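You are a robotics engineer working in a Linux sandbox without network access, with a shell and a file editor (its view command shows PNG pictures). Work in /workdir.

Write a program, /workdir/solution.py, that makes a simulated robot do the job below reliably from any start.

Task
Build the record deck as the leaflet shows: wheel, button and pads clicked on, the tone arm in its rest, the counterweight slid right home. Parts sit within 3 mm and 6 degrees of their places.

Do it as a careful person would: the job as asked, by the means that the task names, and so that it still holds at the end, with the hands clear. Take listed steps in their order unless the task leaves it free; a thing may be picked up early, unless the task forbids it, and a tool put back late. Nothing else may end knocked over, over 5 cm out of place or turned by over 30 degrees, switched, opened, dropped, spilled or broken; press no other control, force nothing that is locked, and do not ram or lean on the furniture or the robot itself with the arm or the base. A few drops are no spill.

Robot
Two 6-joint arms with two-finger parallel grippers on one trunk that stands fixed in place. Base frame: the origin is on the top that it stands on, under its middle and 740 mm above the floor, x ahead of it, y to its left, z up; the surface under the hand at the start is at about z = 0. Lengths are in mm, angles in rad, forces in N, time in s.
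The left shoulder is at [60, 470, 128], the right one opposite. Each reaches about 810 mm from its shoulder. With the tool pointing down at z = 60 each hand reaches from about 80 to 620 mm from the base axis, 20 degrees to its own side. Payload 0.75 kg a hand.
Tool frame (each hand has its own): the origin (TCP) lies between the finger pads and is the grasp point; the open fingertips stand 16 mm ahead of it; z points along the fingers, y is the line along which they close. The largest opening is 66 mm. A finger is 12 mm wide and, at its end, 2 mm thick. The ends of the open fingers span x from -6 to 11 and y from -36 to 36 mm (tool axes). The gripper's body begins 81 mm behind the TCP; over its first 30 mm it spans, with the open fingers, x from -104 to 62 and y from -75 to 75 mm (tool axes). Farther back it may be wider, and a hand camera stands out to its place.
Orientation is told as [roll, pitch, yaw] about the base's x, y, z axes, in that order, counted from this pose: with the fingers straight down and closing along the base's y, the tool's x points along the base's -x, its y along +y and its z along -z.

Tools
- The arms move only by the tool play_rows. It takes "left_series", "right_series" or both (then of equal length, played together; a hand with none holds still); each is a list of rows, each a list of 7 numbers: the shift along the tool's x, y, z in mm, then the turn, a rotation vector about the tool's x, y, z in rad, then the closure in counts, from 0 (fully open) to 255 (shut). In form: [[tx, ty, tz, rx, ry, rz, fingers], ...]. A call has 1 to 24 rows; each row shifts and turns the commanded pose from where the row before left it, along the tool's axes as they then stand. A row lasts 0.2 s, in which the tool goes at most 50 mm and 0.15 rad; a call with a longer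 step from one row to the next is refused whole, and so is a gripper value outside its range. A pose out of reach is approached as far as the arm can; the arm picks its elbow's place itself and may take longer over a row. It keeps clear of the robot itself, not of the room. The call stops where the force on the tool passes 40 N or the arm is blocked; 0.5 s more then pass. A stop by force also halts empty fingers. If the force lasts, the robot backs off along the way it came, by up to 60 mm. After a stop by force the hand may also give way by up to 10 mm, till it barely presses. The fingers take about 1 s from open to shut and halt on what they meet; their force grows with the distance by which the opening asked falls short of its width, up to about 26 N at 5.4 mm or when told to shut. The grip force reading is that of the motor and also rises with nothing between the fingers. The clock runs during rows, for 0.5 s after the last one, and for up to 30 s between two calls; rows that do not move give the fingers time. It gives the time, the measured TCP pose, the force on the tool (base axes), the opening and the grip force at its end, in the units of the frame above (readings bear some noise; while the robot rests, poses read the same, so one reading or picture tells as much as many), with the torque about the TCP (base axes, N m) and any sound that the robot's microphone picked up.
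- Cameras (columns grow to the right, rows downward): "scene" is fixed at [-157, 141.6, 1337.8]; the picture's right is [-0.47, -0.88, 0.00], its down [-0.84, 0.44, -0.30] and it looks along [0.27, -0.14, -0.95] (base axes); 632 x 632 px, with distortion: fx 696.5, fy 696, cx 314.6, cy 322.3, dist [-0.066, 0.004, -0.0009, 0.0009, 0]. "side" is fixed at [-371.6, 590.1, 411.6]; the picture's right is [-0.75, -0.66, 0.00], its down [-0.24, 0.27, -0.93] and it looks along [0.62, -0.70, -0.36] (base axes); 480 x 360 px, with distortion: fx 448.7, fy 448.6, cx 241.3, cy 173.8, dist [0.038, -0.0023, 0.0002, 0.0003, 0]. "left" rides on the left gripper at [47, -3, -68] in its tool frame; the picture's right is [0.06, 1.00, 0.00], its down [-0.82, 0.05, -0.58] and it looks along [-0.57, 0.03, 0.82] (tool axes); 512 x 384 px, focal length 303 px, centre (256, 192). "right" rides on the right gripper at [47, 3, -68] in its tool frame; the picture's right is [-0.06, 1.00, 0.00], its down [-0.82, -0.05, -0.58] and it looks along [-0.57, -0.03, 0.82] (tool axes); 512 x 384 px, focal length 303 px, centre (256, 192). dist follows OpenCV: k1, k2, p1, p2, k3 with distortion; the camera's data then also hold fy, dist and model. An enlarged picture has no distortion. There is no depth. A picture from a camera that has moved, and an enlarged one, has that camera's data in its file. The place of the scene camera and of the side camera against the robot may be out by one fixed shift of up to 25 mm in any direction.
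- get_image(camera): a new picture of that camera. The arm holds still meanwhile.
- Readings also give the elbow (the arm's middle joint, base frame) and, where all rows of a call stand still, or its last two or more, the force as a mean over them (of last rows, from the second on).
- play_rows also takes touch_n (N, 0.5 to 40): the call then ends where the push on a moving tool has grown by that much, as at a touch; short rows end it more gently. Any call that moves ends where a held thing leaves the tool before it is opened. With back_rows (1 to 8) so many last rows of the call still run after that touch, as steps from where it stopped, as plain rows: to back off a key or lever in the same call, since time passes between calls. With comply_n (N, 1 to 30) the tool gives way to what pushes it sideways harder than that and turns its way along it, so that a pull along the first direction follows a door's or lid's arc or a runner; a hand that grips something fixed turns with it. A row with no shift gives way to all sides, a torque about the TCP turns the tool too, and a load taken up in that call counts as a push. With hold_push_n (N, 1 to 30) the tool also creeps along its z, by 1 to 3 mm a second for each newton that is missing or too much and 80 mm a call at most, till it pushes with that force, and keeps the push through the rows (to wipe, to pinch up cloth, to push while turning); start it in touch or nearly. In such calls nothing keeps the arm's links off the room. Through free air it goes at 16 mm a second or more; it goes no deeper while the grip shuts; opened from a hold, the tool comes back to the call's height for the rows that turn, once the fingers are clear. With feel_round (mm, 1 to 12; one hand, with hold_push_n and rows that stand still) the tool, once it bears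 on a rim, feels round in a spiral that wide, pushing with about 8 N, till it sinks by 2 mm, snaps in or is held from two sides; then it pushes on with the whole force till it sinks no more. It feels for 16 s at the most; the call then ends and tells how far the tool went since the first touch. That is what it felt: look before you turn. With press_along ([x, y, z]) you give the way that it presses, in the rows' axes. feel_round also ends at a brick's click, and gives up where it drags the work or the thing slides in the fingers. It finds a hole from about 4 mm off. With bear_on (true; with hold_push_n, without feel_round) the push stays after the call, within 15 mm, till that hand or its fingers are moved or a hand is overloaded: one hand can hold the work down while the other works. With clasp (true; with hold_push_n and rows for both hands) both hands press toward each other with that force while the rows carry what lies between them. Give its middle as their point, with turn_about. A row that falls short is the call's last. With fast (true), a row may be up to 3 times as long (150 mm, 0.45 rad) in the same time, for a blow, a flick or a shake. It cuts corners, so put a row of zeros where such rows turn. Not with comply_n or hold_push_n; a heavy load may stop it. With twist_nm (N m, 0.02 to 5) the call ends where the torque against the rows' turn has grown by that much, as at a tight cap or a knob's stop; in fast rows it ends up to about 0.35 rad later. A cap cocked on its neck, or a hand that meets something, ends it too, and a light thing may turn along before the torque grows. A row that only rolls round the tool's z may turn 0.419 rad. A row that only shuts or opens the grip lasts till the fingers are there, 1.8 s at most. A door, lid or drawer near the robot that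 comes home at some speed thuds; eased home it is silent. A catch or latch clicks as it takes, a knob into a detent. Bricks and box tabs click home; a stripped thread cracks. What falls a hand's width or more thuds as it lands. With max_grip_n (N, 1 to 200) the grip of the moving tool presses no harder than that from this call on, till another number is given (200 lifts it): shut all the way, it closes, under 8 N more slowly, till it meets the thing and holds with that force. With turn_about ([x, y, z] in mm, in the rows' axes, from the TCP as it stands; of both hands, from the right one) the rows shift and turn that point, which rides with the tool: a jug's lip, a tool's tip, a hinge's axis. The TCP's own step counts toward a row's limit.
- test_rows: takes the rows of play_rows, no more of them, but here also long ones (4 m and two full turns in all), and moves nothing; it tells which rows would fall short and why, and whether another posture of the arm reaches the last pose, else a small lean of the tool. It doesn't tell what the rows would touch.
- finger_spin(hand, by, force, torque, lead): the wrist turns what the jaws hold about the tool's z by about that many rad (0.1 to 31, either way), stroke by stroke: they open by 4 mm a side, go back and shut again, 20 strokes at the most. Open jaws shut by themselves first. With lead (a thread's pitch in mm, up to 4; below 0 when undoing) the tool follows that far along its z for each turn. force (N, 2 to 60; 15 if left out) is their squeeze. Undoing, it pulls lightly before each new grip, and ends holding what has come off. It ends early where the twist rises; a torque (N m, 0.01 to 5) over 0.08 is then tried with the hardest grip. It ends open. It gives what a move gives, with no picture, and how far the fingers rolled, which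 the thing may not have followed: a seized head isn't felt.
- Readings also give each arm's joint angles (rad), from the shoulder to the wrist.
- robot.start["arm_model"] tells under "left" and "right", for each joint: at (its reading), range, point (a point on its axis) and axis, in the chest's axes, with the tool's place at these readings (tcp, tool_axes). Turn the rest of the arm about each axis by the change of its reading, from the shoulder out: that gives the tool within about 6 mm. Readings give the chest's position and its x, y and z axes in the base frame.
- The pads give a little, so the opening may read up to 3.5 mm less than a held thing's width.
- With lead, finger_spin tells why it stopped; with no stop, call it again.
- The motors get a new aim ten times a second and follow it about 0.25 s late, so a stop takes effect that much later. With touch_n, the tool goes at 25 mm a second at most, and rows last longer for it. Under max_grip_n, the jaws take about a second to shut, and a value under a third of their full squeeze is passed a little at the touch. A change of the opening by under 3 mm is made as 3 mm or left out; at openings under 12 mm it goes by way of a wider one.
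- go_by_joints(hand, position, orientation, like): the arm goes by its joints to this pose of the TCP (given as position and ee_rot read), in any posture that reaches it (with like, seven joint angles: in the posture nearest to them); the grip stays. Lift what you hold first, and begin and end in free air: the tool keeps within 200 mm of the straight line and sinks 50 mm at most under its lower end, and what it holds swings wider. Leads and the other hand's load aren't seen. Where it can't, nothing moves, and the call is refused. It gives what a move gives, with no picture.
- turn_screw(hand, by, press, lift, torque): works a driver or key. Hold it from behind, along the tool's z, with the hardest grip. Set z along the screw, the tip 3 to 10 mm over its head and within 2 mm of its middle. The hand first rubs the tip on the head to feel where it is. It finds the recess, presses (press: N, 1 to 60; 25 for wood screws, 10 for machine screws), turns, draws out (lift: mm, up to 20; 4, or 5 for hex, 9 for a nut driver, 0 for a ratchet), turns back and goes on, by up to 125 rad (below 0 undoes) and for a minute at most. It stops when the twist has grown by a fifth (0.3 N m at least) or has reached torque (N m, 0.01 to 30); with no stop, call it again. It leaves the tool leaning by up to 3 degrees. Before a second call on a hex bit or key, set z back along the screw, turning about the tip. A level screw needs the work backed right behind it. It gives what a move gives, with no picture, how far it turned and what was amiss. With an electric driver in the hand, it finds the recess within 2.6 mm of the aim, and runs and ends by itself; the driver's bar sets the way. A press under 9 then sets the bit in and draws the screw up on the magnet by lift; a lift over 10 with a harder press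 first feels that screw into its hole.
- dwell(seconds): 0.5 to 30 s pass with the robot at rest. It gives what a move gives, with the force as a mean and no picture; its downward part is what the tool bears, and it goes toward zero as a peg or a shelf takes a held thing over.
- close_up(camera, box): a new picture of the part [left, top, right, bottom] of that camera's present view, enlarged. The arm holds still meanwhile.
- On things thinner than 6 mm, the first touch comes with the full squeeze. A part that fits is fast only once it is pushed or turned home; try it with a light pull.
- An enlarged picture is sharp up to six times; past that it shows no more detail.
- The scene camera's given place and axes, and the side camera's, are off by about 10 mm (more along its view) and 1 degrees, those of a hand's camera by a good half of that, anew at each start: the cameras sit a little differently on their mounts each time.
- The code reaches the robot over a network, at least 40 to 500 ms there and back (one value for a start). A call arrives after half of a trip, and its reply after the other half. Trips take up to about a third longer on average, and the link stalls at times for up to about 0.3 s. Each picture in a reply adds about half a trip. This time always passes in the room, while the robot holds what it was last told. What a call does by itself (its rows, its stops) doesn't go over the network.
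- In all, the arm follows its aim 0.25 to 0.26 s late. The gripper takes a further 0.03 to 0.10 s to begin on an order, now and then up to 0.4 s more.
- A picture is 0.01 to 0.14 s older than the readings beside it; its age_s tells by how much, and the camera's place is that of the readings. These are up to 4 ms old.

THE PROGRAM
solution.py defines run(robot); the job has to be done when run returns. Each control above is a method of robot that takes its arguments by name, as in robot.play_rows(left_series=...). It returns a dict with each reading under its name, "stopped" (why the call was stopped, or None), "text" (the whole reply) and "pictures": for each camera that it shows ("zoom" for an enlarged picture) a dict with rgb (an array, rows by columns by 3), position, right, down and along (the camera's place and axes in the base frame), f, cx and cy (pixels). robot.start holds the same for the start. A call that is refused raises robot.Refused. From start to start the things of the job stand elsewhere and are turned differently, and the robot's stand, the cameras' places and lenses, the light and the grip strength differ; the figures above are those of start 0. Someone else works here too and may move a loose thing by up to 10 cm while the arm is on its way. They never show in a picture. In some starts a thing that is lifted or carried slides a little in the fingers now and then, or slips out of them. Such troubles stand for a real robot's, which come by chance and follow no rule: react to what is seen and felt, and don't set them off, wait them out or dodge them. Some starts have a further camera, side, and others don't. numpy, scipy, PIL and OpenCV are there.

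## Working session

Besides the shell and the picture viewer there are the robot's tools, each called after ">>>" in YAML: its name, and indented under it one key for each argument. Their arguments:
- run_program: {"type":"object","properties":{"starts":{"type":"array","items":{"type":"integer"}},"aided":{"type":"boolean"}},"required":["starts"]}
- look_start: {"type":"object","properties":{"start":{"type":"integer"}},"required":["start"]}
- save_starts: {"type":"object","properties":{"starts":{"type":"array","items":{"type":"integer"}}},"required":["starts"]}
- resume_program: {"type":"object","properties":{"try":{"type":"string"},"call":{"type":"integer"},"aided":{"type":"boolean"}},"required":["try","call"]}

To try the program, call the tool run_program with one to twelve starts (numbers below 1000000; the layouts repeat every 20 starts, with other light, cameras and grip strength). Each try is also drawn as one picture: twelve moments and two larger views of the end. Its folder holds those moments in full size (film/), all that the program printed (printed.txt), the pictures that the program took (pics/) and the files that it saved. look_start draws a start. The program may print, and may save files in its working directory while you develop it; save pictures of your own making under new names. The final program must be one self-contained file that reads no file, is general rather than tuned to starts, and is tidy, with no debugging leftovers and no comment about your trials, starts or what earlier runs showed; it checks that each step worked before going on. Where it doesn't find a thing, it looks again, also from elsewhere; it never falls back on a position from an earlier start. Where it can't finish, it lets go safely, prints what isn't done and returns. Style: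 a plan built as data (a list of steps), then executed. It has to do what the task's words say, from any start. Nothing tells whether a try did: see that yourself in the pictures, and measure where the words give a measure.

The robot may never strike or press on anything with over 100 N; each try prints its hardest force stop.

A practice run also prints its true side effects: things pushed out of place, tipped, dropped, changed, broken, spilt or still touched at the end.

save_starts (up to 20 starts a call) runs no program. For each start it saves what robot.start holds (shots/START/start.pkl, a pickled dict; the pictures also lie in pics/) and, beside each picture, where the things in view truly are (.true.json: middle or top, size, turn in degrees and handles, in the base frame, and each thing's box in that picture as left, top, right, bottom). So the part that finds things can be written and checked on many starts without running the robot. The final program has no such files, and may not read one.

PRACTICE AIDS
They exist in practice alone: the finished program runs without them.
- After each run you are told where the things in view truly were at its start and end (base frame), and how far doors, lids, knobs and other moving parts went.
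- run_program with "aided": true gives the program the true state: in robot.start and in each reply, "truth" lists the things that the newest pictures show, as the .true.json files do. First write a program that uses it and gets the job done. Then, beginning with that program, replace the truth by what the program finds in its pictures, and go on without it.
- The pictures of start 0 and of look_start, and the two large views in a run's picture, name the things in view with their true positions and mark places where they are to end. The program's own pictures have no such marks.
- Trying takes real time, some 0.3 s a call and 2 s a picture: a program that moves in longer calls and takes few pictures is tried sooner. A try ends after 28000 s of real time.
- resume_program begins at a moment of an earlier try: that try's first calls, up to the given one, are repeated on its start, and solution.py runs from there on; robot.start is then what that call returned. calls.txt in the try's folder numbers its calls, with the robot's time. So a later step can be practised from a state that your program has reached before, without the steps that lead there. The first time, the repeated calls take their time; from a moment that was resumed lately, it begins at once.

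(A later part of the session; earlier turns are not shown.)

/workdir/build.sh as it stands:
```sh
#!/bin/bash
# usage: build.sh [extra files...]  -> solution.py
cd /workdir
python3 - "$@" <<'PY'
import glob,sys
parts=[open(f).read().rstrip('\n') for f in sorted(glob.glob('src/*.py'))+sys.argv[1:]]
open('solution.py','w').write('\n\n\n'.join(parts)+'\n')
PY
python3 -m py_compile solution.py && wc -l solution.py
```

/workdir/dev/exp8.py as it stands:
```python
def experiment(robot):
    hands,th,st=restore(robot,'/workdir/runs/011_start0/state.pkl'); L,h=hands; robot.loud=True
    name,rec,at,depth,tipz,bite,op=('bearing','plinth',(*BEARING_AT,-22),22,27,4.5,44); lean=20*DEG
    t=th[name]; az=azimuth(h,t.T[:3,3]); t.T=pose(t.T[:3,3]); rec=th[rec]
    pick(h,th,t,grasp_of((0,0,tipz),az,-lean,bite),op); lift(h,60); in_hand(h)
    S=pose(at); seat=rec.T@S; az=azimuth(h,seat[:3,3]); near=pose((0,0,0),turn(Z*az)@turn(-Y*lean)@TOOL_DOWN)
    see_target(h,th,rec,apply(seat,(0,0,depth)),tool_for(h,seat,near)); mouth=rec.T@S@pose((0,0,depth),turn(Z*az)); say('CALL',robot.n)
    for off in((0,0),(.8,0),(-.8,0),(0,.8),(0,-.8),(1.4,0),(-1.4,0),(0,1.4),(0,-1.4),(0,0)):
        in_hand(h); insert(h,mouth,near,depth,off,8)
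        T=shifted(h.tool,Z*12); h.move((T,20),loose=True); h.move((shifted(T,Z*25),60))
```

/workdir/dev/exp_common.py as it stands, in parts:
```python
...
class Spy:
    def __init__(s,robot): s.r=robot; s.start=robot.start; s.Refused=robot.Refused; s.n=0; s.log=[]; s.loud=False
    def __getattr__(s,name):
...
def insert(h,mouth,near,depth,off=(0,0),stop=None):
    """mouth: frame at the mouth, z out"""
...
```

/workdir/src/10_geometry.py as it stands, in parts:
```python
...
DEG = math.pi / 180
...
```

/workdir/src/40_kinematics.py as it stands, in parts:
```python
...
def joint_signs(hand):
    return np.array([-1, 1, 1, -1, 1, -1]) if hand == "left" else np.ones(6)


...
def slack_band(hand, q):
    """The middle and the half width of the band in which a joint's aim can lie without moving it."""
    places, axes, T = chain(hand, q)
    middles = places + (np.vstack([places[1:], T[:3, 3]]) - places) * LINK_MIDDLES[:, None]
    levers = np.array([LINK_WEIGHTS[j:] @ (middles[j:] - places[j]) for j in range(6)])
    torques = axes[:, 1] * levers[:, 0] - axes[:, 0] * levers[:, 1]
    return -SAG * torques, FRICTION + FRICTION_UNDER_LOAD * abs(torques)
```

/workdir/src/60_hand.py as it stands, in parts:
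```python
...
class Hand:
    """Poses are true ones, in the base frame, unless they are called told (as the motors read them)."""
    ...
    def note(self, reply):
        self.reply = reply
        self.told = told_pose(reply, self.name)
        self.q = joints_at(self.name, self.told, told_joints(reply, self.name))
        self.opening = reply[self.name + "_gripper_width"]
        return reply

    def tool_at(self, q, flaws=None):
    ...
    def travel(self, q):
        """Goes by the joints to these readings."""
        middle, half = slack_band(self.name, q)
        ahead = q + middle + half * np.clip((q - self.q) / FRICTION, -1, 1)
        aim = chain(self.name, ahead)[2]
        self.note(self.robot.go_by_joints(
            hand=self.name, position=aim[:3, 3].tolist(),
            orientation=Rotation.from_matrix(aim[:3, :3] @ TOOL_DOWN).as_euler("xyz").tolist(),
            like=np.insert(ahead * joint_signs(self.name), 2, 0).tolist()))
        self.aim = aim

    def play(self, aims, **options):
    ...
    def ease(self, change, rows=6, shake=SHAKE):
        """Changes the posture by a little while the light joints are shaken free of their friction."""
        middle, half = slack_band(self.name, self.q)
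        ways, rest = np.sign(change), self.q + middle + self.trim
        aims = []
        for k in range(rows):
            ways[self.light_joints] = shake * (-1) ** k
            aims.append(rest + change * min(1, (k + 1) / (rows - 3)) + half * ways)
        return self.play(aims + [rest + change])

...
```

```bash
cd /workdir && cut -c1-260 runs/021_start0/log.txt
```

```text
seen bearing 0.72 [-0.93  0.09  0.41  0.16 -0.06  0.  ]
   at err [ 0.  -0.5 -1.1 -0.3 -0.   0.1] open 44.0
   shut err [ 0.  -0.5 -1.  -0.3 -0.   0.1] open 22.8
   lifted err [-0.6 -0.3 -1.1 -0.2  0.   0.4] open 22.8
in hand 0.54 pos [11.6   0.08 35.29] tilt [-19.18  -0.47]
   # 8 go_by_joints {'hand': 'right'} | stopped (right hand): the held thing left the tool; the commanded pose is now the measured one
target plinth 0.68 mouth moved [-2.52 -3.85  0.47] [ 0.04  0.02 -0.08]
CALL 10
in hand 0.04 pos [10.47 -1.21 35.58] tilt [-18.14   0.7 ]
   # 14 play_rows {} | right hand out of reach, approached as far as the arm can: row 5 (row 5: the arm can't take that pose from this posture; short by 14.0 mm and 0.07 rad)
   # 15 play_rows {} | right hand out of reach, approached as far as the arm can: row 9 (row 9: joint 5 at its end (1 is at the shoulder); short by 21.0 mm and 0.087 rad)
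   # 16 play_rows {} | right hand out of reach, approached as far as the arm can: row 18 (row 18: joint 4 at its end (1 is at the shoulder); short by 23.0 mm and 0.14 rad)
   # 17 play_rows {} | right hand out of reach, approached as far as the arm can: row 1 (row 1: joint 4 at its end (1 is at the shoulder); short by 18.0 mm and 0.105 rad)
   # 18 play_rows {} | right hand out of reach, approached as far as the arm can: row 8 (row 8: joint 5 at its end (1 is at the shoulder); short by 15.0 mm and 0.14 rad)
   # 19 play_rows {} | right hand out of reach, approached as far as the arm can: row 1 (row 1: joint 5 at its end (1 is at the shoulder); short by 25.0 mm and 0.105 rad)
   # 20 play_rows {} | right hand out of reach, approached as far as the arm can: row 1 (row 1: joint 5 at its end (1 is at the shoulder); short by 33.0 mm and 0.14 rad)
   # 22 play_rows {} | right hand out of reach, approached as far as the arm can: row 24 (row 24: joint 3 at its end (1 is at the shoulder); short by 12.0 mm and 0.052 rad)
   # 23 play_rows {} | right hand out of reach, approached as far as the arm can: row 1 (row 1: the arm is stretched; short by 32.0 mm and 0.122 rad)
   # 24 play_rows {} | right hand out of reach, approached as far as the arm can: row 2 (row 2: joint 5 at its end (1 is at the shoulder); short by 19.0 mm and 0.087 rad)
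   # 25 play_rows {} | right hand out of reach, approached as far as the arm can: row 1 (row 1: joint 5 at its end (1 is at the shoulder); short by 34.0 mm and 0.14 rad)
   # 26 play_rows {} | right hand out of reach, approached as far as the arm can: row 1 (row 1: joint 5 at its end (1 is at the shoulder); short by 44.0 mm and 0.105 rad)
   # 27 play_rows {} | right hand out of reach, approached as far as the arm can: row 1 (row 1: joint 5 at its end (1 is at the shoulder); short by 35.0 mm and 0.122 rad)
   # 28 play_rows {} | right hand out of reach, approached as far as the arm can: row 1 (row 1: joint 5 at its end (1 is at the shoulder); short by 31.0 mm and 0.122 rad)
   # 29 play_rows {} | right hand out of reach, approached as far as the arm can: row 1 (row 1: joint 5 at its end (1 is at the shoulder); short by 36.0 mm and 0.122 rad)
   # 30 play_rows {} | right hand out of reach, approached as far as the arm can: row 1 (row 1: joint 5 at its end (1 is at the shoulder); short by 31.0 mm and 0.122 rad)
   # 31 play_rows {} | right hand out of reach, approached as far as the arm can: row 1 (row 1: joint 5 at its end (1 is at the shoulder); short by 36.0 mm and 0.122 rad)
OFF (0, 0) h(-74.4 7.0 10.6) s(-74.1 8.5 51.2) s(-96.8 -11.5 107.1) s(-252.4 -35.2 310.2) s(-530.0 -307.8 213.7) s(-486.3 -250.8 312.6) s(-539.6 -295.3 362.3) d(-843.4 219.8 601.7)F4 b(-843.8 218.7 601.7)F-0 b(-844.1 218.3 601.7)F1 b(-847.0 218.6 600.0)F-2 tri
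   # 32 play_rows {} | right hand out of reach, approached as far as the arm can: row 1 (row 1: joint 5 at its end (1 is at the shoulder); short by 31.0 mm and 0.14 rad)
in hand 0.02 pos [ 9.79 -1.46 36.34] tilt [-17.32   0.92]
   # 36 play_rows {} | right hand out of reach, approached as far as the arm can: row 7 (row 7: joint 5 at its end (1 is at the shoulder); short by 5.0 mm and 0.017 rad)
   # 37 play_rows {} | right hand out of reach, approached as far as the arm can: row 1 (row 1: joint 5 at its end (1 is at the shoulder); short by 8.0 mm and 0.017 rad)
   # 38 play_rows {} | right hand out of reach, approached as far as the arm can: row 1 (row 1: joint 5 at its end (1 is at the shoulder); short by 24.0 mm and 0.122 rad)
   # 39 play_rows {} | right hand out of reach, approached as far as the arm can: row 3 (row 3: joint 3 at its end (1 is at the shoulder); short by 5.0 mm and 0.07 rad)
   # 40 play_rows {} | right hand out of reach, approached as far as the arm can: row 1 (row 1: the arm is stretched; short by 14.0 mm and 0.105 rad)
   # 41 play_rows {} | right hand out of reach, approached as far as the arm can: row 2 (row 2: the arm is stretched; short by 12.0 mm and 0.052 rad)
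   # 43 play_rows {} | right hand out of reach, approached as far as the arm can: row 1 (row 1: joint 5 at its end (1 is at the shoulder); short by 42.0 mm and 0.0 rad)
   # 44 play_rows {} | right hand out of reach, approached as far as the arm can: row 2 (row 2: joint 3, 5 at its end (1 is at the shoulder); short by 25.0 mm and 0.14 rad)
   # 45 play_rows {} | right hand out of reach, approached as far as the arm can: row 4 (row 4: joint 5 at its end (1 is at the shoulder); short by 9.0 mm and 0.07 rad)
   # 46 play_rows {} | right hand out of reach, approached as far as the arm can: row 1 (row 1: joint 3 at its end (1 is at the shoulder); short by 15.0 mm and 0.105 rad)
   # 47 play_rows {} | right hand out of reach, approached as far as the arm can: row 3 (row 3: the arm is stretched; short by 11.0 mm and 0.07 rad)
   # 48 play_rows {} | right hand out of reach, approached as far as the arm can: row 4 (row 4: the arm is stretched; short by 22.0 mm and 0.122 rad)
   # 49 play_rows {} | right hand out of reach, approached as far as the arm can: row 6 (row 6: joint 5 at its end (1 is at the shoulder); short by 22.0 mm and 0.122 rad)
   # 50 play_rows {} | right hand out of reach, approached as far as the arm can: row 6 (row 6: joint 5 at its end (1 is at the shoulder); short by 6.0 mm and 0.017 rad)
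   # 51 play_rows {} | right hand out of reach, approached as far as the arm can: row 1 (row 1: joint 5 at its end (1 is at the shoulder); short by 20.0 mm and 0.105 rad)
   # 52 play_rows {} | right hand out of reach, approached as far as the arm can: row 1 (row 1: the arm is stretched; short by 12.0 mm and 0.087 rad)
   # 53 play_rows {} | right hand out of reach, approached as far as the arm can: row 1 (row 1: joint 3 at its end (1 is at the shoulder); short by 22.0 mm and 0.07 rad)
   # 54 play_rows {} | right hand out of reach, approached as far as the arm can: row 1 (row 1: joint 5 at its end (1 is at the shoulder); short by 29.0 mm and 0.14 rad)
   # 55 play_rows {} | right hand out of reach, approached as far as the arm can: row 1 (row 1: joint 5 at its end (1 is at the shoulder); short by 16.0 mm and 0.087 rad)
   # 56 play_rows {} | right hand out of reach, approached as far as the arm can: row 1 (row 1: joint 5 at its end (1 is at the shoulder); short by 31.0 mm and 0.122 rad)
   # 57 play_rows {} | right hand out of reach, approached as far as the arm can: row 2 (row 2: joint 5 at its end (1 is at the shoulder); short by 27.0 mm and 0.122 rad)
OFF (0.8, 0) h(-883.0 195.6 534.7) s(-855.4 191.9 522.9) s(-874.1 208.4 519.7) s(-881.1 215.8 520.4) s(-893.6 246.1 531.1) s(-901.6 235.9 546.5) s(-886.6 208.8 508.6) d(-901.0 255.2 516.8)F-0 b(-897.9 242.7 504.3)F1 b(-882.2 229.9 517.2)F-0 b(-857.8 200.6 534.
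   # 58 play_rows {} | right hand out of reach, approached as far as the arm can: row 1 (row 1: joint 3 at its end (1 is at the shoulder); short by 31.0 mm and 0.105 rad)
   # 59 play_rows {} | right hand out of reach, approached as far as the arm can: row 1 (row 1: joint 3, 5 at its end (1 is at the shoulder); short by 4.0 mm and 0.07 rad)
in hand 0.02 pos [10.02 -0.86 36.51] tilt [-18.2   -0.95]
   # 61 play_rows {} | right hand out of reach, approached as far as the arm can: row 1 (row 1: joint 3, 5 at its end (1 is at the shoulder); short by 12.0 mm and 0.07 rad)
   # 62 play_rows {} | right hand out of reach, approached as far as the arm can: row 1 (row 1: joint 3, 5 at its end (1 is at the shoulder); short by 11.0 mm and 0.07 rad)
   # 63 play_rows {} | right hand out of reach, approached as far as the arm can: row 4 (row 4: joint 3 at its end (1 is at the shoulder); short by 23.0 mm and 0.087 rad)
   # 64 play_rows {} | right hand out of reach, approached as far as the arm can: row 1 (row 1: joint 5 at its end (1 is at the shoulder); short by 4.0 mm and 0.052 rad)
   # 65 play_rows {} | right hand out of reach, approached as far as the arm can: row 1 (row 1: joint 5 at its end (1 is at the shoulder); short by 9.0 mm and 0.052 rad)
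   # 66 play_rows {} | right hand out of reach, approached as far as the arm can: row 1 (row 1: joint 5 at its end (1 is at the shoulder); short by 28.0 mm and 0.105 rad)
   # 67 play_rows {} | right hand out of reach, approached as far as the arm can: row 1 (row 1: joint 3, 5 at its end (1 is at the shoulder); short by 6.0 mm and 0.035 rad)
   # 68 play_rows {} | right hand out of reach, approached as far as the arm can: row 2 (row 2: joint 5 at its end (1 is at the shoulder); short by 25.0 mm and 0.105 rad)
   # 69 play_rows {} | right hand out of reach, approached as far as the arm can: row 3 (row 3: joint 5 at its end (1 is at the shoulder); short by 11.0 mm and 0.07 rad)
   # 70 play_rows {} | right hand out of reach, approached as far as the arm can: row 1 (row 1: joint 5 at its end (1 is at the shoulder); short by 10.0 mm and 0.035 rad)
   # 71 play_rows {} | right hand out of reach, approached as far as the arm can: row 4 (row 4: the arm is stretched; short by 23.0 mm and 0.122 rad)
   # 72 play_rows {} | right hand out of reach, approached as far as the arm can: row 1 (row 1: the arm is stretched; short by 25.0 mm and 0.105 rad)
   # 73 play_rows {} | right hand out of reach, approached as far as the arm can: row 6 (row 6: the arm is stretched; short by 24.0 mm and 0.122 rad)
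   # 74 play_rows {} | right hand out of reach, approached as far as the arm can: row 5 (row 5: joint 3, 5 at its end (1 is at the shoulder); short by 25.0 mm and 0.122 rad)
   # 75 play_rows {} | right hand out of reach, approached as far as the arm can: row 1 (row 1: joint 3, 5 at its end (1 is at the shoulder); short by 22.0 mm and 0.14 rad)
   # 76 play_rows {} | right hand out of reach, approached as far as the arm can: row 1 (row 1: joint 3, 5 at its end (1 is at the shoulder); short by 28.0 mm and 0.122 rad)
   # 78 play_rows {} | right hand out of reach, approached as far as the arm can: row 1 (row 1: joint 3, 5 at its end (1 is at the shoulder); short by 15.0 mm and 0.14 rad)
   # 79 play_rows {} | right hand out of reach, approached as far as the arm can: row 1 (row 1: joint 3, 5 at its end (1 is at the shoulder); short by 28.0 mm and 0.14 rad)
   # 80 play_rows {} | right hand out of reach, approached as far as the arm can: row 1 (row 1: joint 3, 5 at its end (1 is at the shoulder); short by 4.0 mm and 0.017 rad)
   # 81 play_rows {} | right hand out of reach, approached as far as the arm can: row 1 (row 1: joint 3, 5 at its end (1 is at the shoulder); short by 13.0 mm and 0.122 rad)
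   # 82 play_rows {} | right hand out of reach, approached as far as the arm can: row 1 (row 1: joint 3, 5 at its end (1 is at the shoulder); short by 29.0 mm and 0.14 rad)
   # 83 play_rows {} | right hand out of reach, approached as far as the arm can: row 1 (row 1: joint 3, 5 at its end (1 is at the shoulder); short by 5.0 mm and 0.035 rad)
OFF (-0.8, 0) h(-910.3 138.6 520.2) s(-898.2 124.1 522.9) s(-921.0 139.1 525.4) s(-911.1 122.8 519.0) s(-925.2 125.8 519.1) s(-942.9 137.4 515.7) s(-936.9 133.6 522.9) d(-959.8 81.4 471.4)F4 b(-963.9 88.4 468.3)F11 b(-964.4 89.1 468.3)F11 b(-962.6 89.8 468.3)F
   # 84 play_rows {} | right hand out of reach, approached as far as the arm can: row 1 (row 1: joint 3, 5 at its end (1 is at the shoulder); short by 19.0 mm and 0.14 rad)
in hand 0.08 pos [10.97 -1.13 35.83] tilt [-18.98  -1.62]
   # 88 play_rows {} | right hand out of reach, approached as far as the arm can: row 1 (row 1: joint 3, 5 at its end (1 is at the shoulder); short by 5.0 mm and 0.07 rad)
   # 89 play_rows {} | right hand out of reach, approached as far as the arm can: row 1 (row 1: joint 3, 5 at its end (1 is at the shoulder); short by 15.0 mm and 0.087 rad)
   # 90 play_rows {} | right hand out of reach, approached as far as the arm can: row 1 (row 1: joint 3, 5 at its end (1 is at the shoulder); short by 22.0 mm and 0.07 rad)
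   # 91 play_rows {} | right hand out of reach, approached as far as the arm can: row 1 (row 1: joint 3, 5 at its end (1 is at the shoulder); short by 15.0 mm and 0.035 rad)
   # 92 play_rows {} | right hand out of reach, approached as far as the arm can: row 1 (row 1: joint 3, 5 at its end (1 is at the shoulder); short by 44.0 mm and 0.105 rad)
   # 93 play_rows {} | right hand out of reach, approached as far as the arm can: row 1 (row 1: joint 3, 5 at its end (1 is at the shoulder); short by 24.0 mm and 0.14 rad)
   # 94 play_rows {} | right hand out of reach, approached as far as the arm can: row 4 (row 4: the arm is stretched; short by 11.0 mm and 0.07 rad)
   # 96 play_rows {} | right hand out of reach, approached as far as the arm can: row 4 (row 4: the arm is stretched; short by 19.0 mm and 0.122 rad)
   # 98 play_rows {} | right hand out of reach, approached as far as the arm can: row 3 (row 3: the arm is stretched; short by 11.0 mm and 0.07 rad)
   # 100 play_rows {} | right hand out of reach, approached as far as the arm can: row 1 (row 1: the arm is stretched; short by 22.0 mm and 0.087 rad)
   # 102 play_rows {} | right hand out of reach, approached as far as the arm can: row 1 (row 1: the arm is stretched; short by 21.0 mm and 0.087 rad)
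   # 103 play_rows {} | right hand out of reach, approached as far as the arm can: row 1 (row 1: the arm is stretched; short by 15.0 mm and 0.087 rad)
   # 104 play_rows {} | right hand out of reach, approached as far as the arm can: row 7 (row 7: the arm is stretched; short by 8.0 mm and 0.035 rad)
   # 105 play_rows {} | right hand out of reach, approached as far as the arm can: row 1 (row 1: the arm is stretched; short by 7.0 mm and 0.07 rad)
   # 106 play_rows {} | right hand out of reach, approached as far as the arm can: row 3 (row 3: the arm is stretched; short by 17.0 mm and 0.017 rad)
   # 107 play_rows {} | right hand out of reach, approached as far as the arm can: row 21 (row 21: joint 6 at its end (1 is at the shoulder); short by 14.0 mm and 0.14 rad)
   # 108 play_rows {} | right hand out of reach, approached as far as the arm can: row 1 (row 1: joint 1 at its end (1 is at the shoulder); short by 17.0 mm and 0.017 rad)
< truncated lines 97-198 >
...is at the shoulder); short by 9.0 mm and 0.105 rad) stops so far: 3
   # 208 play_rows {} | stops so far: 3
   # 209 play_rows {} | right hand out of reach, approached as far as the arm can: row 1 (row 1: joint 4 at its end (1 is at the shoulder); short by 11.0 mm and 0.035 rad) stops so far: 3
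   # 210 play_rows {} | right hand out of reach, approached as far as the arm can: row 8 (row 8: the arm would meet the robot's body; short by 3.0 mm and 0.017 rad) stops so far: 3
   # 211 play_rows {} | right hand out of reach, approached as far as the arm can: row 1 (row 1: the arm would meet the robot's body; short by 21.0 mm and 0.122 rad) stops so far: 3
   # 212 play_rows {} | right hand out of reach, approached as far as the arm can: row 1 (row 1: the arm would meet the robot's body; short by 16.0 mm and 0.105 rad) stops so far: 3
   # 213 play_rows {} | right hand out of reach, approached as far as the arm can: row 1 (row 1: joint 1, 4 at its end (1 is at the shoulder); short by 24.0 mm and 0.07 rad) stops so far: 3
   # 214 play_rows {} | right hand out of reach, approached as far as the arm can: row 1 (row 1: the arm would meet the robot's body; short by 20.0 mm and 0.14 rad) stops so far: 3
   # 215 play_rows {} | right hand out of reach, approached as far as the arm can: row 1 (row 1: the arm would meet the robot's body; short by 18.0 mm and 0.122 rad) stops so far: 3
   # 216 play_rows {} | right hand out of reach, approached as far as the arm can: row 1 (row 1: joint 1, 4 at its end (1 is at the shoulder); short by 17.0 mm and 0.087 rad) stops so far: 3
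   # 217 play_rows {} | right hand out of reach, approached as far as the arm can: row 1 (row 1: joint 1, 4 at its end (1 is at the shoulder); short by 8.0 mm and 0.122 rad) stops so far: 3
   # 218 play_rows {} | right hand out of reach, approached as far as the arm can: row 1 (row 1: the arm would meet the robot's body; short by 15.0 mm and 0.07 rad) stops so far: 3
   # 219 play_rows {} | right hand out of reach, approached as far as the arm can: row 2 (row 2: joint 1, 4 at its end (1 is at the shoulder); short by 11.0 mm and 0.07 rad) stops so far: 3
   # 220 play_rows {} | right hand out of reach, approached as far as the arm can: row 3 (row 3: joint 6 at its end (1 is at the shoulder); short by 19.0 mm and 0.14 rad) stops so far: 3
   # 221 play_rows {} | right hand out of reach, approached as far as the arm can: row 4 (row 4: joint 6 at its end (1 is at the shoulder); short by 21.0 mm and 0.14 rad) stops so far: 3
   # 222 play_rows {} | right hand out of reach, approached as far as the arm can: row 2 (row 2: joint 1 at its end (1 is at the shoulder); short by 26.0 mm and 0.14 rad) stops so far: 3
   # 223 play_rows {} | right hand out of reach, approached as far as the arm can: row 1 (row 1: joint 1 at its end (1 is at the shoulder); short by 8.0 mm and 0.105 rad) stops so far: 3
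   # 224 play_rows {} | right hand out of reach, approached as far as the arm can: row 2 (row 2: joint 6 at its end (1 is at the shoulder); short by 21.0 mm and 0.14 rad) stops so far: 3
   # 225 play_rows {} | right hand out of reach, approached as far as the arm can: row 1 (row 1: the arm would meet the robot's body; short by 9.0 mm and 0.052 rad) stops so far: 3
   # 226 play_rows {} | right hand out of reach, approached as far as the arm can: row 4 (row 4: joint 1 at its end (1 is at the shoulder); short by 14.0 mm and 0.14 rad) stops so far: 3
   # 227 play_rows {} | right hand out of reach, approached as far as the arm can: row 1 (row 1: joint 1 at its end (1 is at the shoulder); short by 6.0 mm and 0.07 rad) stops so far: 3
   # 228 play_rows {} | right hand out of reach, approached as far as the arm can: row 1 (row 1: the arm would meet the robot's body; short by 13.0 mm and 0.087 rad) stops so far: 3
   # 229 play_rows {} | right hand out of reach, approached as far as the arm can: row 2 (row 2: joint 6 at its end (1 is at the shoulder); short by 16.0 mm and 0.087 rad) stops so far: 3
OFF (0, 1.4) h(-455.1 212.2 249.3) s(-456.6 219.6 231.1) s(-455.0 213.5 207.7) s(-454.8 212.0 203.4) s(-438.6 204.8 201.0) s(-579.7 184.2 266.8) s(-580.1 185.6 257.6) d(-591.4 184.2 245.0)F0 b(-587.8 203.3 145.1)F-5 b(-641.1 173.1 128.0)F-1 b(-591.6 184.6 140.
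   # 230 play_rows {} | right hand out of reach, approached as far as the arm can: row 1 (row 1: the arm can't take that pose from this posture; short by 14.0 mm and 0.122 rad) stops so far: 3
   # 231 play_rows {} | stops so far: 3
   # 232 play_rows {} | right hand out of reach, approached as far as the arm can: row 3 (row 3: joint 4 at its end (1 is at the shoulder); short by 11.0 mm and 0.052 rad) stops so far: 3
in hand 0.17 pos [11.93 -4.71 36.26] tilt [-18.76  -0.05]
   # 234 play_rows {} | right hand out of reach, approached as far as the arm can: row 1 (row 1: joint 4 at its end (1 is at the shoulder); short by 18.0 mm and 0.122 rad) stops so far: 3
   # 235 play_rows {} | right hand out of reach, approached as far as the arm can: row 3 (row 3: the arm would meet the robot's body; short by 14.0 mm and 0.087 rad) stops so far: 3
   # 236 play_rows {} | right hand out of reach, approached as far as the arm can: row 1 (row 1: the arm would meet the robot's body; short by 9.0 mm and 0.052 rad) stops so far: 3
   # 237 play_rows {} | right hand out of reach, approached as far as the arm can: row 1 (row 1: the arm would meet the robot's body; short by 12.0 mm and 0.087 rad) stops so far: 3
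   # 238 play_rows {} | right hand out of reach, approached as far as the arm can: row 1 (row 1: the arm would meet the robot's body; short by 38.0 mm and 0.122 rad) stops so far: 3
   # 239 play_rows {} | right hand out of reach, approached as far as the arm can: row 1 (row 1: joint 4 at its end (1 is at the shoulder); short by 11.0 mm and 0.035 rad) stops so far: 3
   # 240 play_rows {} | right hand out of reach, approached as far as the arm can: row 3 (row 3: joint 6 at its end (1 is at the shoulder); short by 20.0 mm and 0.087 rad) stops so far: 3
   # 241 play_rows {} | stops so far: 3
   # 242 play_rows {} | right hand out of reach, approached as far as the arm can: row 1 (row 1: the arm would meet the robot's body; short by 5.0 mm and 0.087 rad) stops so far: 3
   # 243 play_rows {} | right hand out of reach, approached as far as the arm can: row 2 (row 2: joint 6 at its end (1 is at the shoulder); short by 16.0 mm and 0.122 rad) stops so far: 3
   # 244 play_rows {} | stops so far: 3
   # 245 play_rows {} | right hand out of reach, approached as far as the arm can: row 1 (row 1: joint 2, 6 at its end (1 is at the shoulder); short by 20.0 mm and 0.122 rad) stops so far: 3
   # 246 play_rows {} | right hand out of reach, approached as far as the arm can: row 1 (row 1: joint 2, 6 at its end (1 is at the shoulder); short by 25.0 mm and 0.122 rad) stops so far: 3
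   # 247 play_rows {} | right hand out of reach, approached as far as the arm can: row 1 (row 1: the arm would meet the robot's body; short by 12.0 mm and 0.087 rad) stops so far: 3
   # 248 play_rows {} | right hand out of reach, approached as far as the arm can: row 2 (row 2: joint 6 at its end (1 is at the shoulder); short by 25.0 mm and 0.122 rad) stops so far: 3
   # 249 play_rows {} | right hand out of reach, approached as far as the arm can: row 1 (row 1: the arm can't take that pose from this posture; short by 13.0 mm and 0.105 rad) stops so far: 3
   # 250 play_rows {} | right hand out of reach, approached as far as the arm can: row 5 (row 5: joint 4, 6 at its end (1 is at the shoulder); short by 10.0 mm and 0.07 rad) stops so far: 3
   # 251 play_rows {} | right hand out of reach, approached as far as the arm can: row 1 (row 1: joint 4, 6 at its end (1 is at the shoulder); short by 19.0 mm and 0.087 rad) stops so far: 3
   # 252 play_rows {} | right hand out of reach, approached as far as the arm can: row 1 (row 1: joint 4, 6 at its end (1 is at the shoulder); short by 17.0 mm and 0.14 rad) stops so far: 3
   # 253 play_rows {} | right hand out of reach, approached as far as the arm can: row 1 (row 1: the arm would meet the robot's body; short by 4.0 mm and 0.052 rad) stops so far: 3
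   # 254 play_rows {} | right hand out of reach, approached as far as the arm can: row 5 (row 5: joint 4 at its end (1 is at the shoulder); short by 8.0 mm and 0.052 rad) stops so far: 3
   # 255 play_rows {} | right hand out of reach, approached as far as the arm can: row 1 (row 1: joint 4 at its end (1 is at the shoulder); short by 13.0 mm and 0.105 rad) stops so far: 3
   # 256 play_rows {} | right hand out of reach, approached as far as the arm can: row 1 (row 1: joint 4 at its end (1 is at the shoulder); short by 12.0 mm and 0.122 rad) stops so far: 3
   # 257 play_rows {} | right hand out of reach, approached as far as the arm can: row 1 (row 1: joint 4 at its end (1 is at the shoulder); short by 14.0 mm and 0.14 rad) stops so far: 3
   # 258 play_rows {} | right hand out of reach, approached as far as the arm can: row 3 (row 3: joint 6 at its end (1 is at the shoulder); short by 24.0 mm and 0.14 rad) stops so far: 3
   # 259 play_rows {} | right hand out of reach, approached as far as the arm can: row 1 (row 1: joint 4 at its end (1 is at the shoulder); short by 17.0 mm and 0.122 rad) stops so far: 3
   # 260 play_rows {} | right hand out of reach, approached as far as the arm can: row 3 (row 3: joint 6 at its end (1 is at the shoulder); short by 16.0 mm and 0.087 rad) stops so far: 3
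   # 261 play_rows {} | stops so far: 3
   # 262 play_rows {} | right hand out of reach, approached as far as the arm can: row 1 (row 1: joint 6 at its end (1 is at the shoulder); short by 13.0 mm and 0.105 rad) stops so far: 3
   # 263 play_rows {} | right hand out of reach, approached as far as the arm can: row 1 (row 1: joint 6 at its end (1 is at the shoulder); short by 18.0 mm and 0.087 rad) stops so far: 3
   # 264 play_rows {} | right hand out of reach, approached as far as the arm can: row 1 (row 1: joint 6 at its end (1 is at the shoulder); short by 4.0 mm and 0.07 rad) stops so far: 3
OFF (0, -1.4) h(-538.1 177.6 149.0) s(-524.4 173.2 146.7) s(-590.9 174.3 199.3) s(-590.9 173.1 225.6) s(-593.3 169.1 231.0) s(-621.7 158.7 227.7) s(-542.6 182.4 250.8) d(-435.4 198.2 151.0)F2 b(-490.9 214.0 154.9)F-1 b(-564.4 224.8 183.3)F-1 b(-579.3 217.1 184
   # 265 play_rows {} | right hand out of reach, approached as far as the arm can: row 8 (row 8: joint 5 at its end (1 is at the shoulder); short by 8.0 mm and 0.07 rad) stops so far: 3
   # 266 play_rows {} | right hand out of reach, approached as far as the arm can: row 1 (row 1: joint 5 at its end (1 is at the shoulder); short by 6.0 mm and 0.017 rad) stops so far: 3
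   # 267 play_rows {} | right hand out of reach, approached as far as the arm can: row 1 (row 1: joint 5 at its end (1 is at the shoulder); short by 43.0 mm and 0.14 rad) stops so far: 3
   # 268 play_rows {} | stops so far: 3
in hand 0.08 pos [11.79 -4.43 36.37] tilt [-18.19  -0.12]
   # 270 play_rows {} | right hand out of reach, approached as far as the arm can: row 1 (row 1: joint 5 at its end (1 is at the shoulder); short by 44.0 mm and 0.14 rad) stops so far: 3
   # 271 play_rows {} | right hand out of reach, approached as far as the arm can: row 5 (row 5: joint 4 at its end (1 is at the shoulder); short by 19.0 mm and 0.122 rad) stops so far: 3
   # 272 play_rows {} | right hand out of reach, approached as far as the arm can: row 1 (row 1: joint 4 at its end (1 is at the shoulder); short by 4.0 mm and 0.052 rad) stops so far: 3
   # 273 play_rows {} | stops so far: 3
   # 274 play_rows {} | right hand out of reach, approached as far as the arm can: row 1 (row 1: joint 4 at its end (1 is at the shoulder); short by 9.0 mm and 0.07 rad) stops so far: 3
   # 275 play_rows {} | stops so far: 3
   # 276 play_rows {} | right hand out of reach, approached as far as the arm can: row 3 (row 3: joint 6 at its end (1 is at the shoulder); short by 14.0 mm and 0.14 rad) stops so far: 3
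   # 277 play_rows {} | right hand out of reach, approached as far as the arm can: row 5 (row 5: joint 6 at its end (1 is at the shoulder); short by 7.0 mm and 0.105 rad) stops so far: 3
   # 278 play_rows {} | right hand out of reach, approached as far as the arm can: row 5 (row 5: joint 6 at its end (1 is at the shoulder); short by 4.0 mm and 0.07 rad) stops so far: 3
   # 279 play_rows {} | right hand out of reach, approached as far as the arm can: row 6 (row 6: joint 1, 6 at its end (1 is at the shoulder); short by 11.0 mm and 0.105 rad) stops so far: 3
   # 280 play_rows {} | right hand out of reach, approached as far as the arm can: row 7 (row 7: joint 1, 4, 6 at its end (1 is at the shoulder); short by 25.0 mm and 0.14 rad) stops so far: 3
   # 281 play_rows {} | right hand out of reach, approached as far as the arm can: row 5 (row 5: joint 1, 6 at its end (1 is at the shoulder); short by 8.0 mm and 0.07 rad) stops so far: 3
   # 282 play_rows {} | stops so far: 3
   # 283 play_rows {} | right hand out of reach, approached as far as the arm can: row 1 (row 1: joint 1, 6 at its end (1 is at the shoulder); short by 9.0 mm and 0.14 rad) stops so far: 3
   # 284 play_rows {} | right hand out of reach, approached as far as the arm can: row 1 (row 1: joint 1, 6 at its end (1 is at the shoulder); short by 43.0 mm and 0.105 rad) stops so far: 3
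   # 285 play_rows {} | stops so far: 3
   # 286 play_rows {} | right hand out of reach, approached as far as the arm can: row 1 (row 1: joint 1, 6 at its end (1 is at the shoulder); short by 45.0 mm and 0.14 rad) stops so far: 3
   # 287 play_rows {} | right hand out of reach, approached as far as the arm can: row 1 (row 1: joint 1, 6 at its end (1 is at the shoulder); short by 42.0 mm and 0.105 rad) stops so far: 3
   # 288 play_rows {} | stops so far: 3
   # 289 play_rows {} | right hand out of reach, approached as far as the arm can: row 1 (row 1: joint 1, 6 at its end (1 is at the shoulder); short by 45.0 mm and 0.14 rad) stops so far: 3
   # 290 play_rows {} | right hand out of reach, approached as far as the arm can: row 1 (row 1: joint 6 at its end (1 is at the shoulder); short by 42.0 mm and 0.105 rad) stops so far: 3
   # 291 play_rows {} | stops so far: 3
OFF (0, 0) h(-541.0 202.5 324.1) s(-617.4 194.1 329.5) s(-619.4 189.4 323.7) s(-573.6 194.5 315.1) s(-602.0 201.3 336.0) s(-601.5 146.2 282.3) s(-574.0 116.7 277.2) d(-663.9 74.5 312.0)F-2 b(-664.7 79.4 313.7)F-3 b(-664.3 85.2 318.2)F-4 b(-664.7 91.5 324.7)F-4
   # 292 play_rows {} | right hand out of reach, approached as far as the arm can: row 1 (row 1: joint 6 at its end (1 is at the shoulder); short by 42.0 mm and 0.14 rad) stops so far: 3
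   # 293 play_rows {} | stops so far: 3
   # 294 play_rows {} | right hand out of reach, approached as far as the arm can: row 2 (row 2: joint 6 at its end (1 is at the shoulder); short by 7.0 mm and 0.017 rad) stops so far: 3
calls 294 real 283.6608850955963
```

```bash
cd /workdir
python3 - <<'EOF'
s=open('/workdir/src/60_hand.py').read()
s=s.replace("""            like=np.insert(ahead * joint_signs(self.name), 2, 0).tolist()))
        self.aim = aim
""","""            like=np.insert(ahead * joint_signs(self.name), 2, 0).tolist()))
        self.aim = self.told if self.reply["stopped"] else aim
""")
s=s.replace("""        middle, half = slack_band(self.name, self.q)
        ways, rest =""","""        middle, half = slack_band(self.name, self.q)
        change = change * min(1.0, 3 * DEG / (abs(change).max() + 1e-9))
        ways, rest =""")
open('/workdir/src/60_hand.py','w').write(s)
s=open('/workdir/dev/exp_common.py').read()
s=s.replace("""            return r
        return call""","""            if s.strict and (r['stopped'] or 'out of reach' in r['text']): raise RuntimeError('stop')
            return r
        return call""").replace("s.loud=False","s.loud=False; s.strict=True")
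open('/workdir/dev/exp_common.py','w').write(s)
EOF
cat > L <<'EOF'
#!/bin/bash
# L [run-glob] [lines] : head of the newest log
d=${1:-$(ls -d /workdir/runs/* | tail -1)}; [ -d "$d" ] || d=$(ls -d /workdir/runs/$1* | tail -1)
echo $d; head -n ${2:-45} $d/log.txt | cut -c1-${3:-240}
EOF
chmod +x L; sed -i 's/22,27,4.5,44/22,24.5,7,44/' dev/exp8.py; ./build.sh dev/exp_common.py dev/exp8.py
```

```text
1057 solution.py
```

>>> resume_program:
  try: "011_start0"
  call: 30

```text
start 0: the program ran to its end; ended at 235 s after 110 calls; force stops 0; side effects: deck bearing is still touched; picture: runs/022_start0/film.png
truly, at the start (base frame, mm): brass bearing middle [186.0, -220.0, 24.0], turned -107.0 degrees; platter spindle middle [419.0, -274.0, 45.0], turned -104.0 degrees; spoked platter middle [340.0, 250.0, 31.0], turned -90.0 degrees; arm pillar middle [434.0, -340.0, 44.0], turned 39.0 degrees; arm rest middle [395.0, -235.0, 44.0], turned -90.0 degrees; silver tone arm middle [306.0, -375.0, 30.0], turned -90.0 degrees; counterweight middle [357.0, -269.0, 19.0], turned 109.0 degrees; drive wheel middle [131.0, -294.0, 12.0], turned 165.0 degrees; cream start button middle [322.0, -310.0, 17.0], turned -84.0 degrees; red record pad middle [151.0, 316.0, 10.0], turned 73.0 degrees; red record pad middle [42.0, 289.0, 6.0], turned -117.0 degrees; red record pad middle [204.0, 147.0, 14.0], turned -2.0 degrees; record deck plinth middle [270.0, -30.0, 26.0], turned -90.0 degrees; leaflet middle [562.0, 11.0, 133.0], turned -90.0 degrees; parts board middle [300.0, -310.0, 17.0], turned -90.0 degrees; parts board middle [300.0, 250.0, 14.0], turned -90.0 degrees
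truly, at the end (base frame, mm): brass bearing middle [271.0, 6.0, 82.0], turned -113.0 degrees; platter spindle middle [419.0, -274.0, 45.0], turned -104.0 degrees; spoked platter middle [340.0, 250.0, 31.0], turned -90.0 degrees; arm pillar middle [434.0, -340.0, 44.0], turned 39.0 degrees; arm rest middle [395.0, -235.0, 44.0], turned -90.0 degrees; silver tone arm middle [306.0, -375.0, 30.0], turned -90.0 degrees; counterweight middle [357.0, -269.0, 20.0], turned 109.0 degrees; drive wheel middle [131.0, -294.0, 12.0], turned 165.0 degrees; cream start button middle [322.0, -310.0, 17.0], turned -84.0 degrees; red record pad middle [151.0, 316.0, 10.0], turned 73.0 degrees; red record pad middle [42.0, 289.0, 6.0], turned -117.0 degrees; red record pad middle [204.0, 147.0, 14.0], turned -2.0 degrees; record deck plinth middle [270.0, -30.0, 26.0], turned -90.0 degrees; parts board middle [300.0, 250.0, 14.0], turned -90.0 degrees; leaflet middle [562.0, 11.0, 133.0], turned -90.0 degrees; parts board middle [300.0, -310.0, 17.0], turned -90.0 degrees
```

```bash
cd /workdir && ./L
```

```text
/workdir/runs/022_start0
seen bearing 0.71 [-0.97  0.24  0.42  0.15 -0.11 -0.  ]
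   at err [ 0.2 -0.  -0.7 -0.2 -0.   0. ] open 44.0
   shut err [ 0.1 -0.  -0.8 -0.2 -0.2  0. ] open 22.8
   lifted err [-0.4 -0.3 -0.8 -0.1  0.   0.3] open 22.8
in hand 0.52 pos [11.43 -0.15 30.6 ] tilt [-19.01   0.06]
target plinth 0.67 mouth moved [-0.37  0.77 -0.49] [-0.04 -0.04 -0.02]
CALL 10
in hand 0.54 pos [11.44 -0.12 30.64] tilt [-19.03  -0.02]
OFF (0, 0) h(-0.3 -1.2 6.1) s(0.4 -0.6 6.4) s(-0.6 0.1 6.1) s(-0.1 0.0 6.3) d(-0.3 0.0 -2.1)F-0 b(-0.2 0.2 -3.0)F-1 g(0.8 -0.2 -4.2)F2 trim [0.   0.01 0.04]
in hand 0.52 pos [11.4  -0.24 30.63] tilt [-19.06   0.19]
OFF (0.8, 0) h(1.0 0.0 5.5) s(0.3 -0.7 5.3) s(1.3 -0.5 5.8) s(-0.1 0.3 5.4) s(-0.1 0.1 5.7) s(2.3 -0.3 6.8) s(1.4 0.6 6.5) d(0.2 -0.2 -1.6)F-3 b(0.6 -0.2 -2.7)F-2 g(1.1 -0.3 -3.9)F5 trim [ 0.    0.15 -0.  ]
in hand 0.52 pos [12.09 -0.23 30.33] tilt [-20.7    0.31]
OFF (-0.8, 0) h(-1.6 0.5 5.7) s(-1.8 -0.7 6.0) s(-1.4 0.5 6.3) s(-0.6 -0.2 6.6) d(0.2 0.8 -2.0)F-1 b(0.1 0.5 -3.2)F-2 g(0.3 0.1 -5.9)F-1 trim [ 0.    0.15 -0.23]
in hand 0.49 pos [13.62 -0.12 29.52] tilt [-23.99  -0.07]
OFF (0, 0.8) h(0.3 0.0 5.1) s(0.4 0.5 5.3) s(-0.0 0.6 5.2) d(0.9 1.0 0.3)F0 b(-0.2 0.3 -4.1)F-2 g(-0.7 0.2 -8.5)F-1 trim [ 0.    0.28 -0.2 ]
in hand 0.5 pos [14.23 -0.03 29.15] tilt [-25.41  -0.26]
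OFF (0, -0.8) h(-0.6 0.1 5.6) s(0.0 -0.6 6.0) d(0.5 -0.2 -0.1)F-0 b(-0.6 -0.3 -4.8)F-1 g(-0.7 0.2 -9.0)F-2 trim [ 0.    0.25 -0.15]
in hand 0.5 pos [14.5   0.01 28.92] tilt [-25.99  -0.36]
OFF (1.4, 0) h(1.1 0.4 5.2) s(1.0 0.7 5.4) s(1.2 0.2 5.7) d(1.8 -0.5 -0.3)F3 b(2.1 -0.6 -0.3)F1 b(1.6 -0.1 -3.7)F-0 g(1.7 0.1 -5.7)F-1 trim [ 0.   -0.05 -0.27]
in hand 0.51 pos [16.78  0.07 27.47] tilt [-31.51  -0.52]
OFF (-1.4, 0) h(-0.9 0.2 5.0) s(-0.6 0.1 5.3) s(-1.5 -0.0 4.9) d(-1.3 0.2 -4.8)F-3 g(-0.6 -0.0 -8.5)F-0 trim [-0.06 -0.05 -0.14]
in hand 0.52 pos [16.59  0.06 27.54] tilt [-31.05  -0.51]
OFF (0, 1.4) h(-1.6 2.3 4.5) s(0.2 2.2 5.6) s(-0.1 1.5 5.6) d(0.2 0.6 -0.4)F-0 b(-0.2 0.6 -5.9)F-2 g(-0.5 0.2 -8.3)F-1 trim [-0.02 -0.05 -0.24]
in hand 0.5 pos [16.84  0.06 27.34] tilt [-31.64  -0.46]
OFF (0, -1.4) h(0.3 -1.9 5.1) s(-0.1 -1.9 5.0) s(0.4 -2.0 5.4) s(0.2 -0.7 5.7) s(0.0 -0.4 5.7) s(-0.1 -0.6 5.8) s(0.5 -1.4 6.1) d(-0.8 -0.3 -5.0)F-2 g(-0.5 -0.3 -9.5)F-2 trim [-0.03 -0.05 -0.2 ]
in hand 0.51 pos [16.75  0.04 27.42] tilt [-31.46  -0.42]
OFF (0, 0) h(0.0 1.3 5.5) s(0.5 -0.5 5.9) s(0.3 -1.0 6.0) s(-0.6 0.2 5.6) s(-0.3 -0.2 5.9) s(-0.2 -0.0 6.2) d(-0.4 -0.2 -6.0)F-2 g(-0.1 0.2 -8.1)F-1 trim [ 0.05 -0.05 -0.39]
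calls 110 real 226.9978141784668
```

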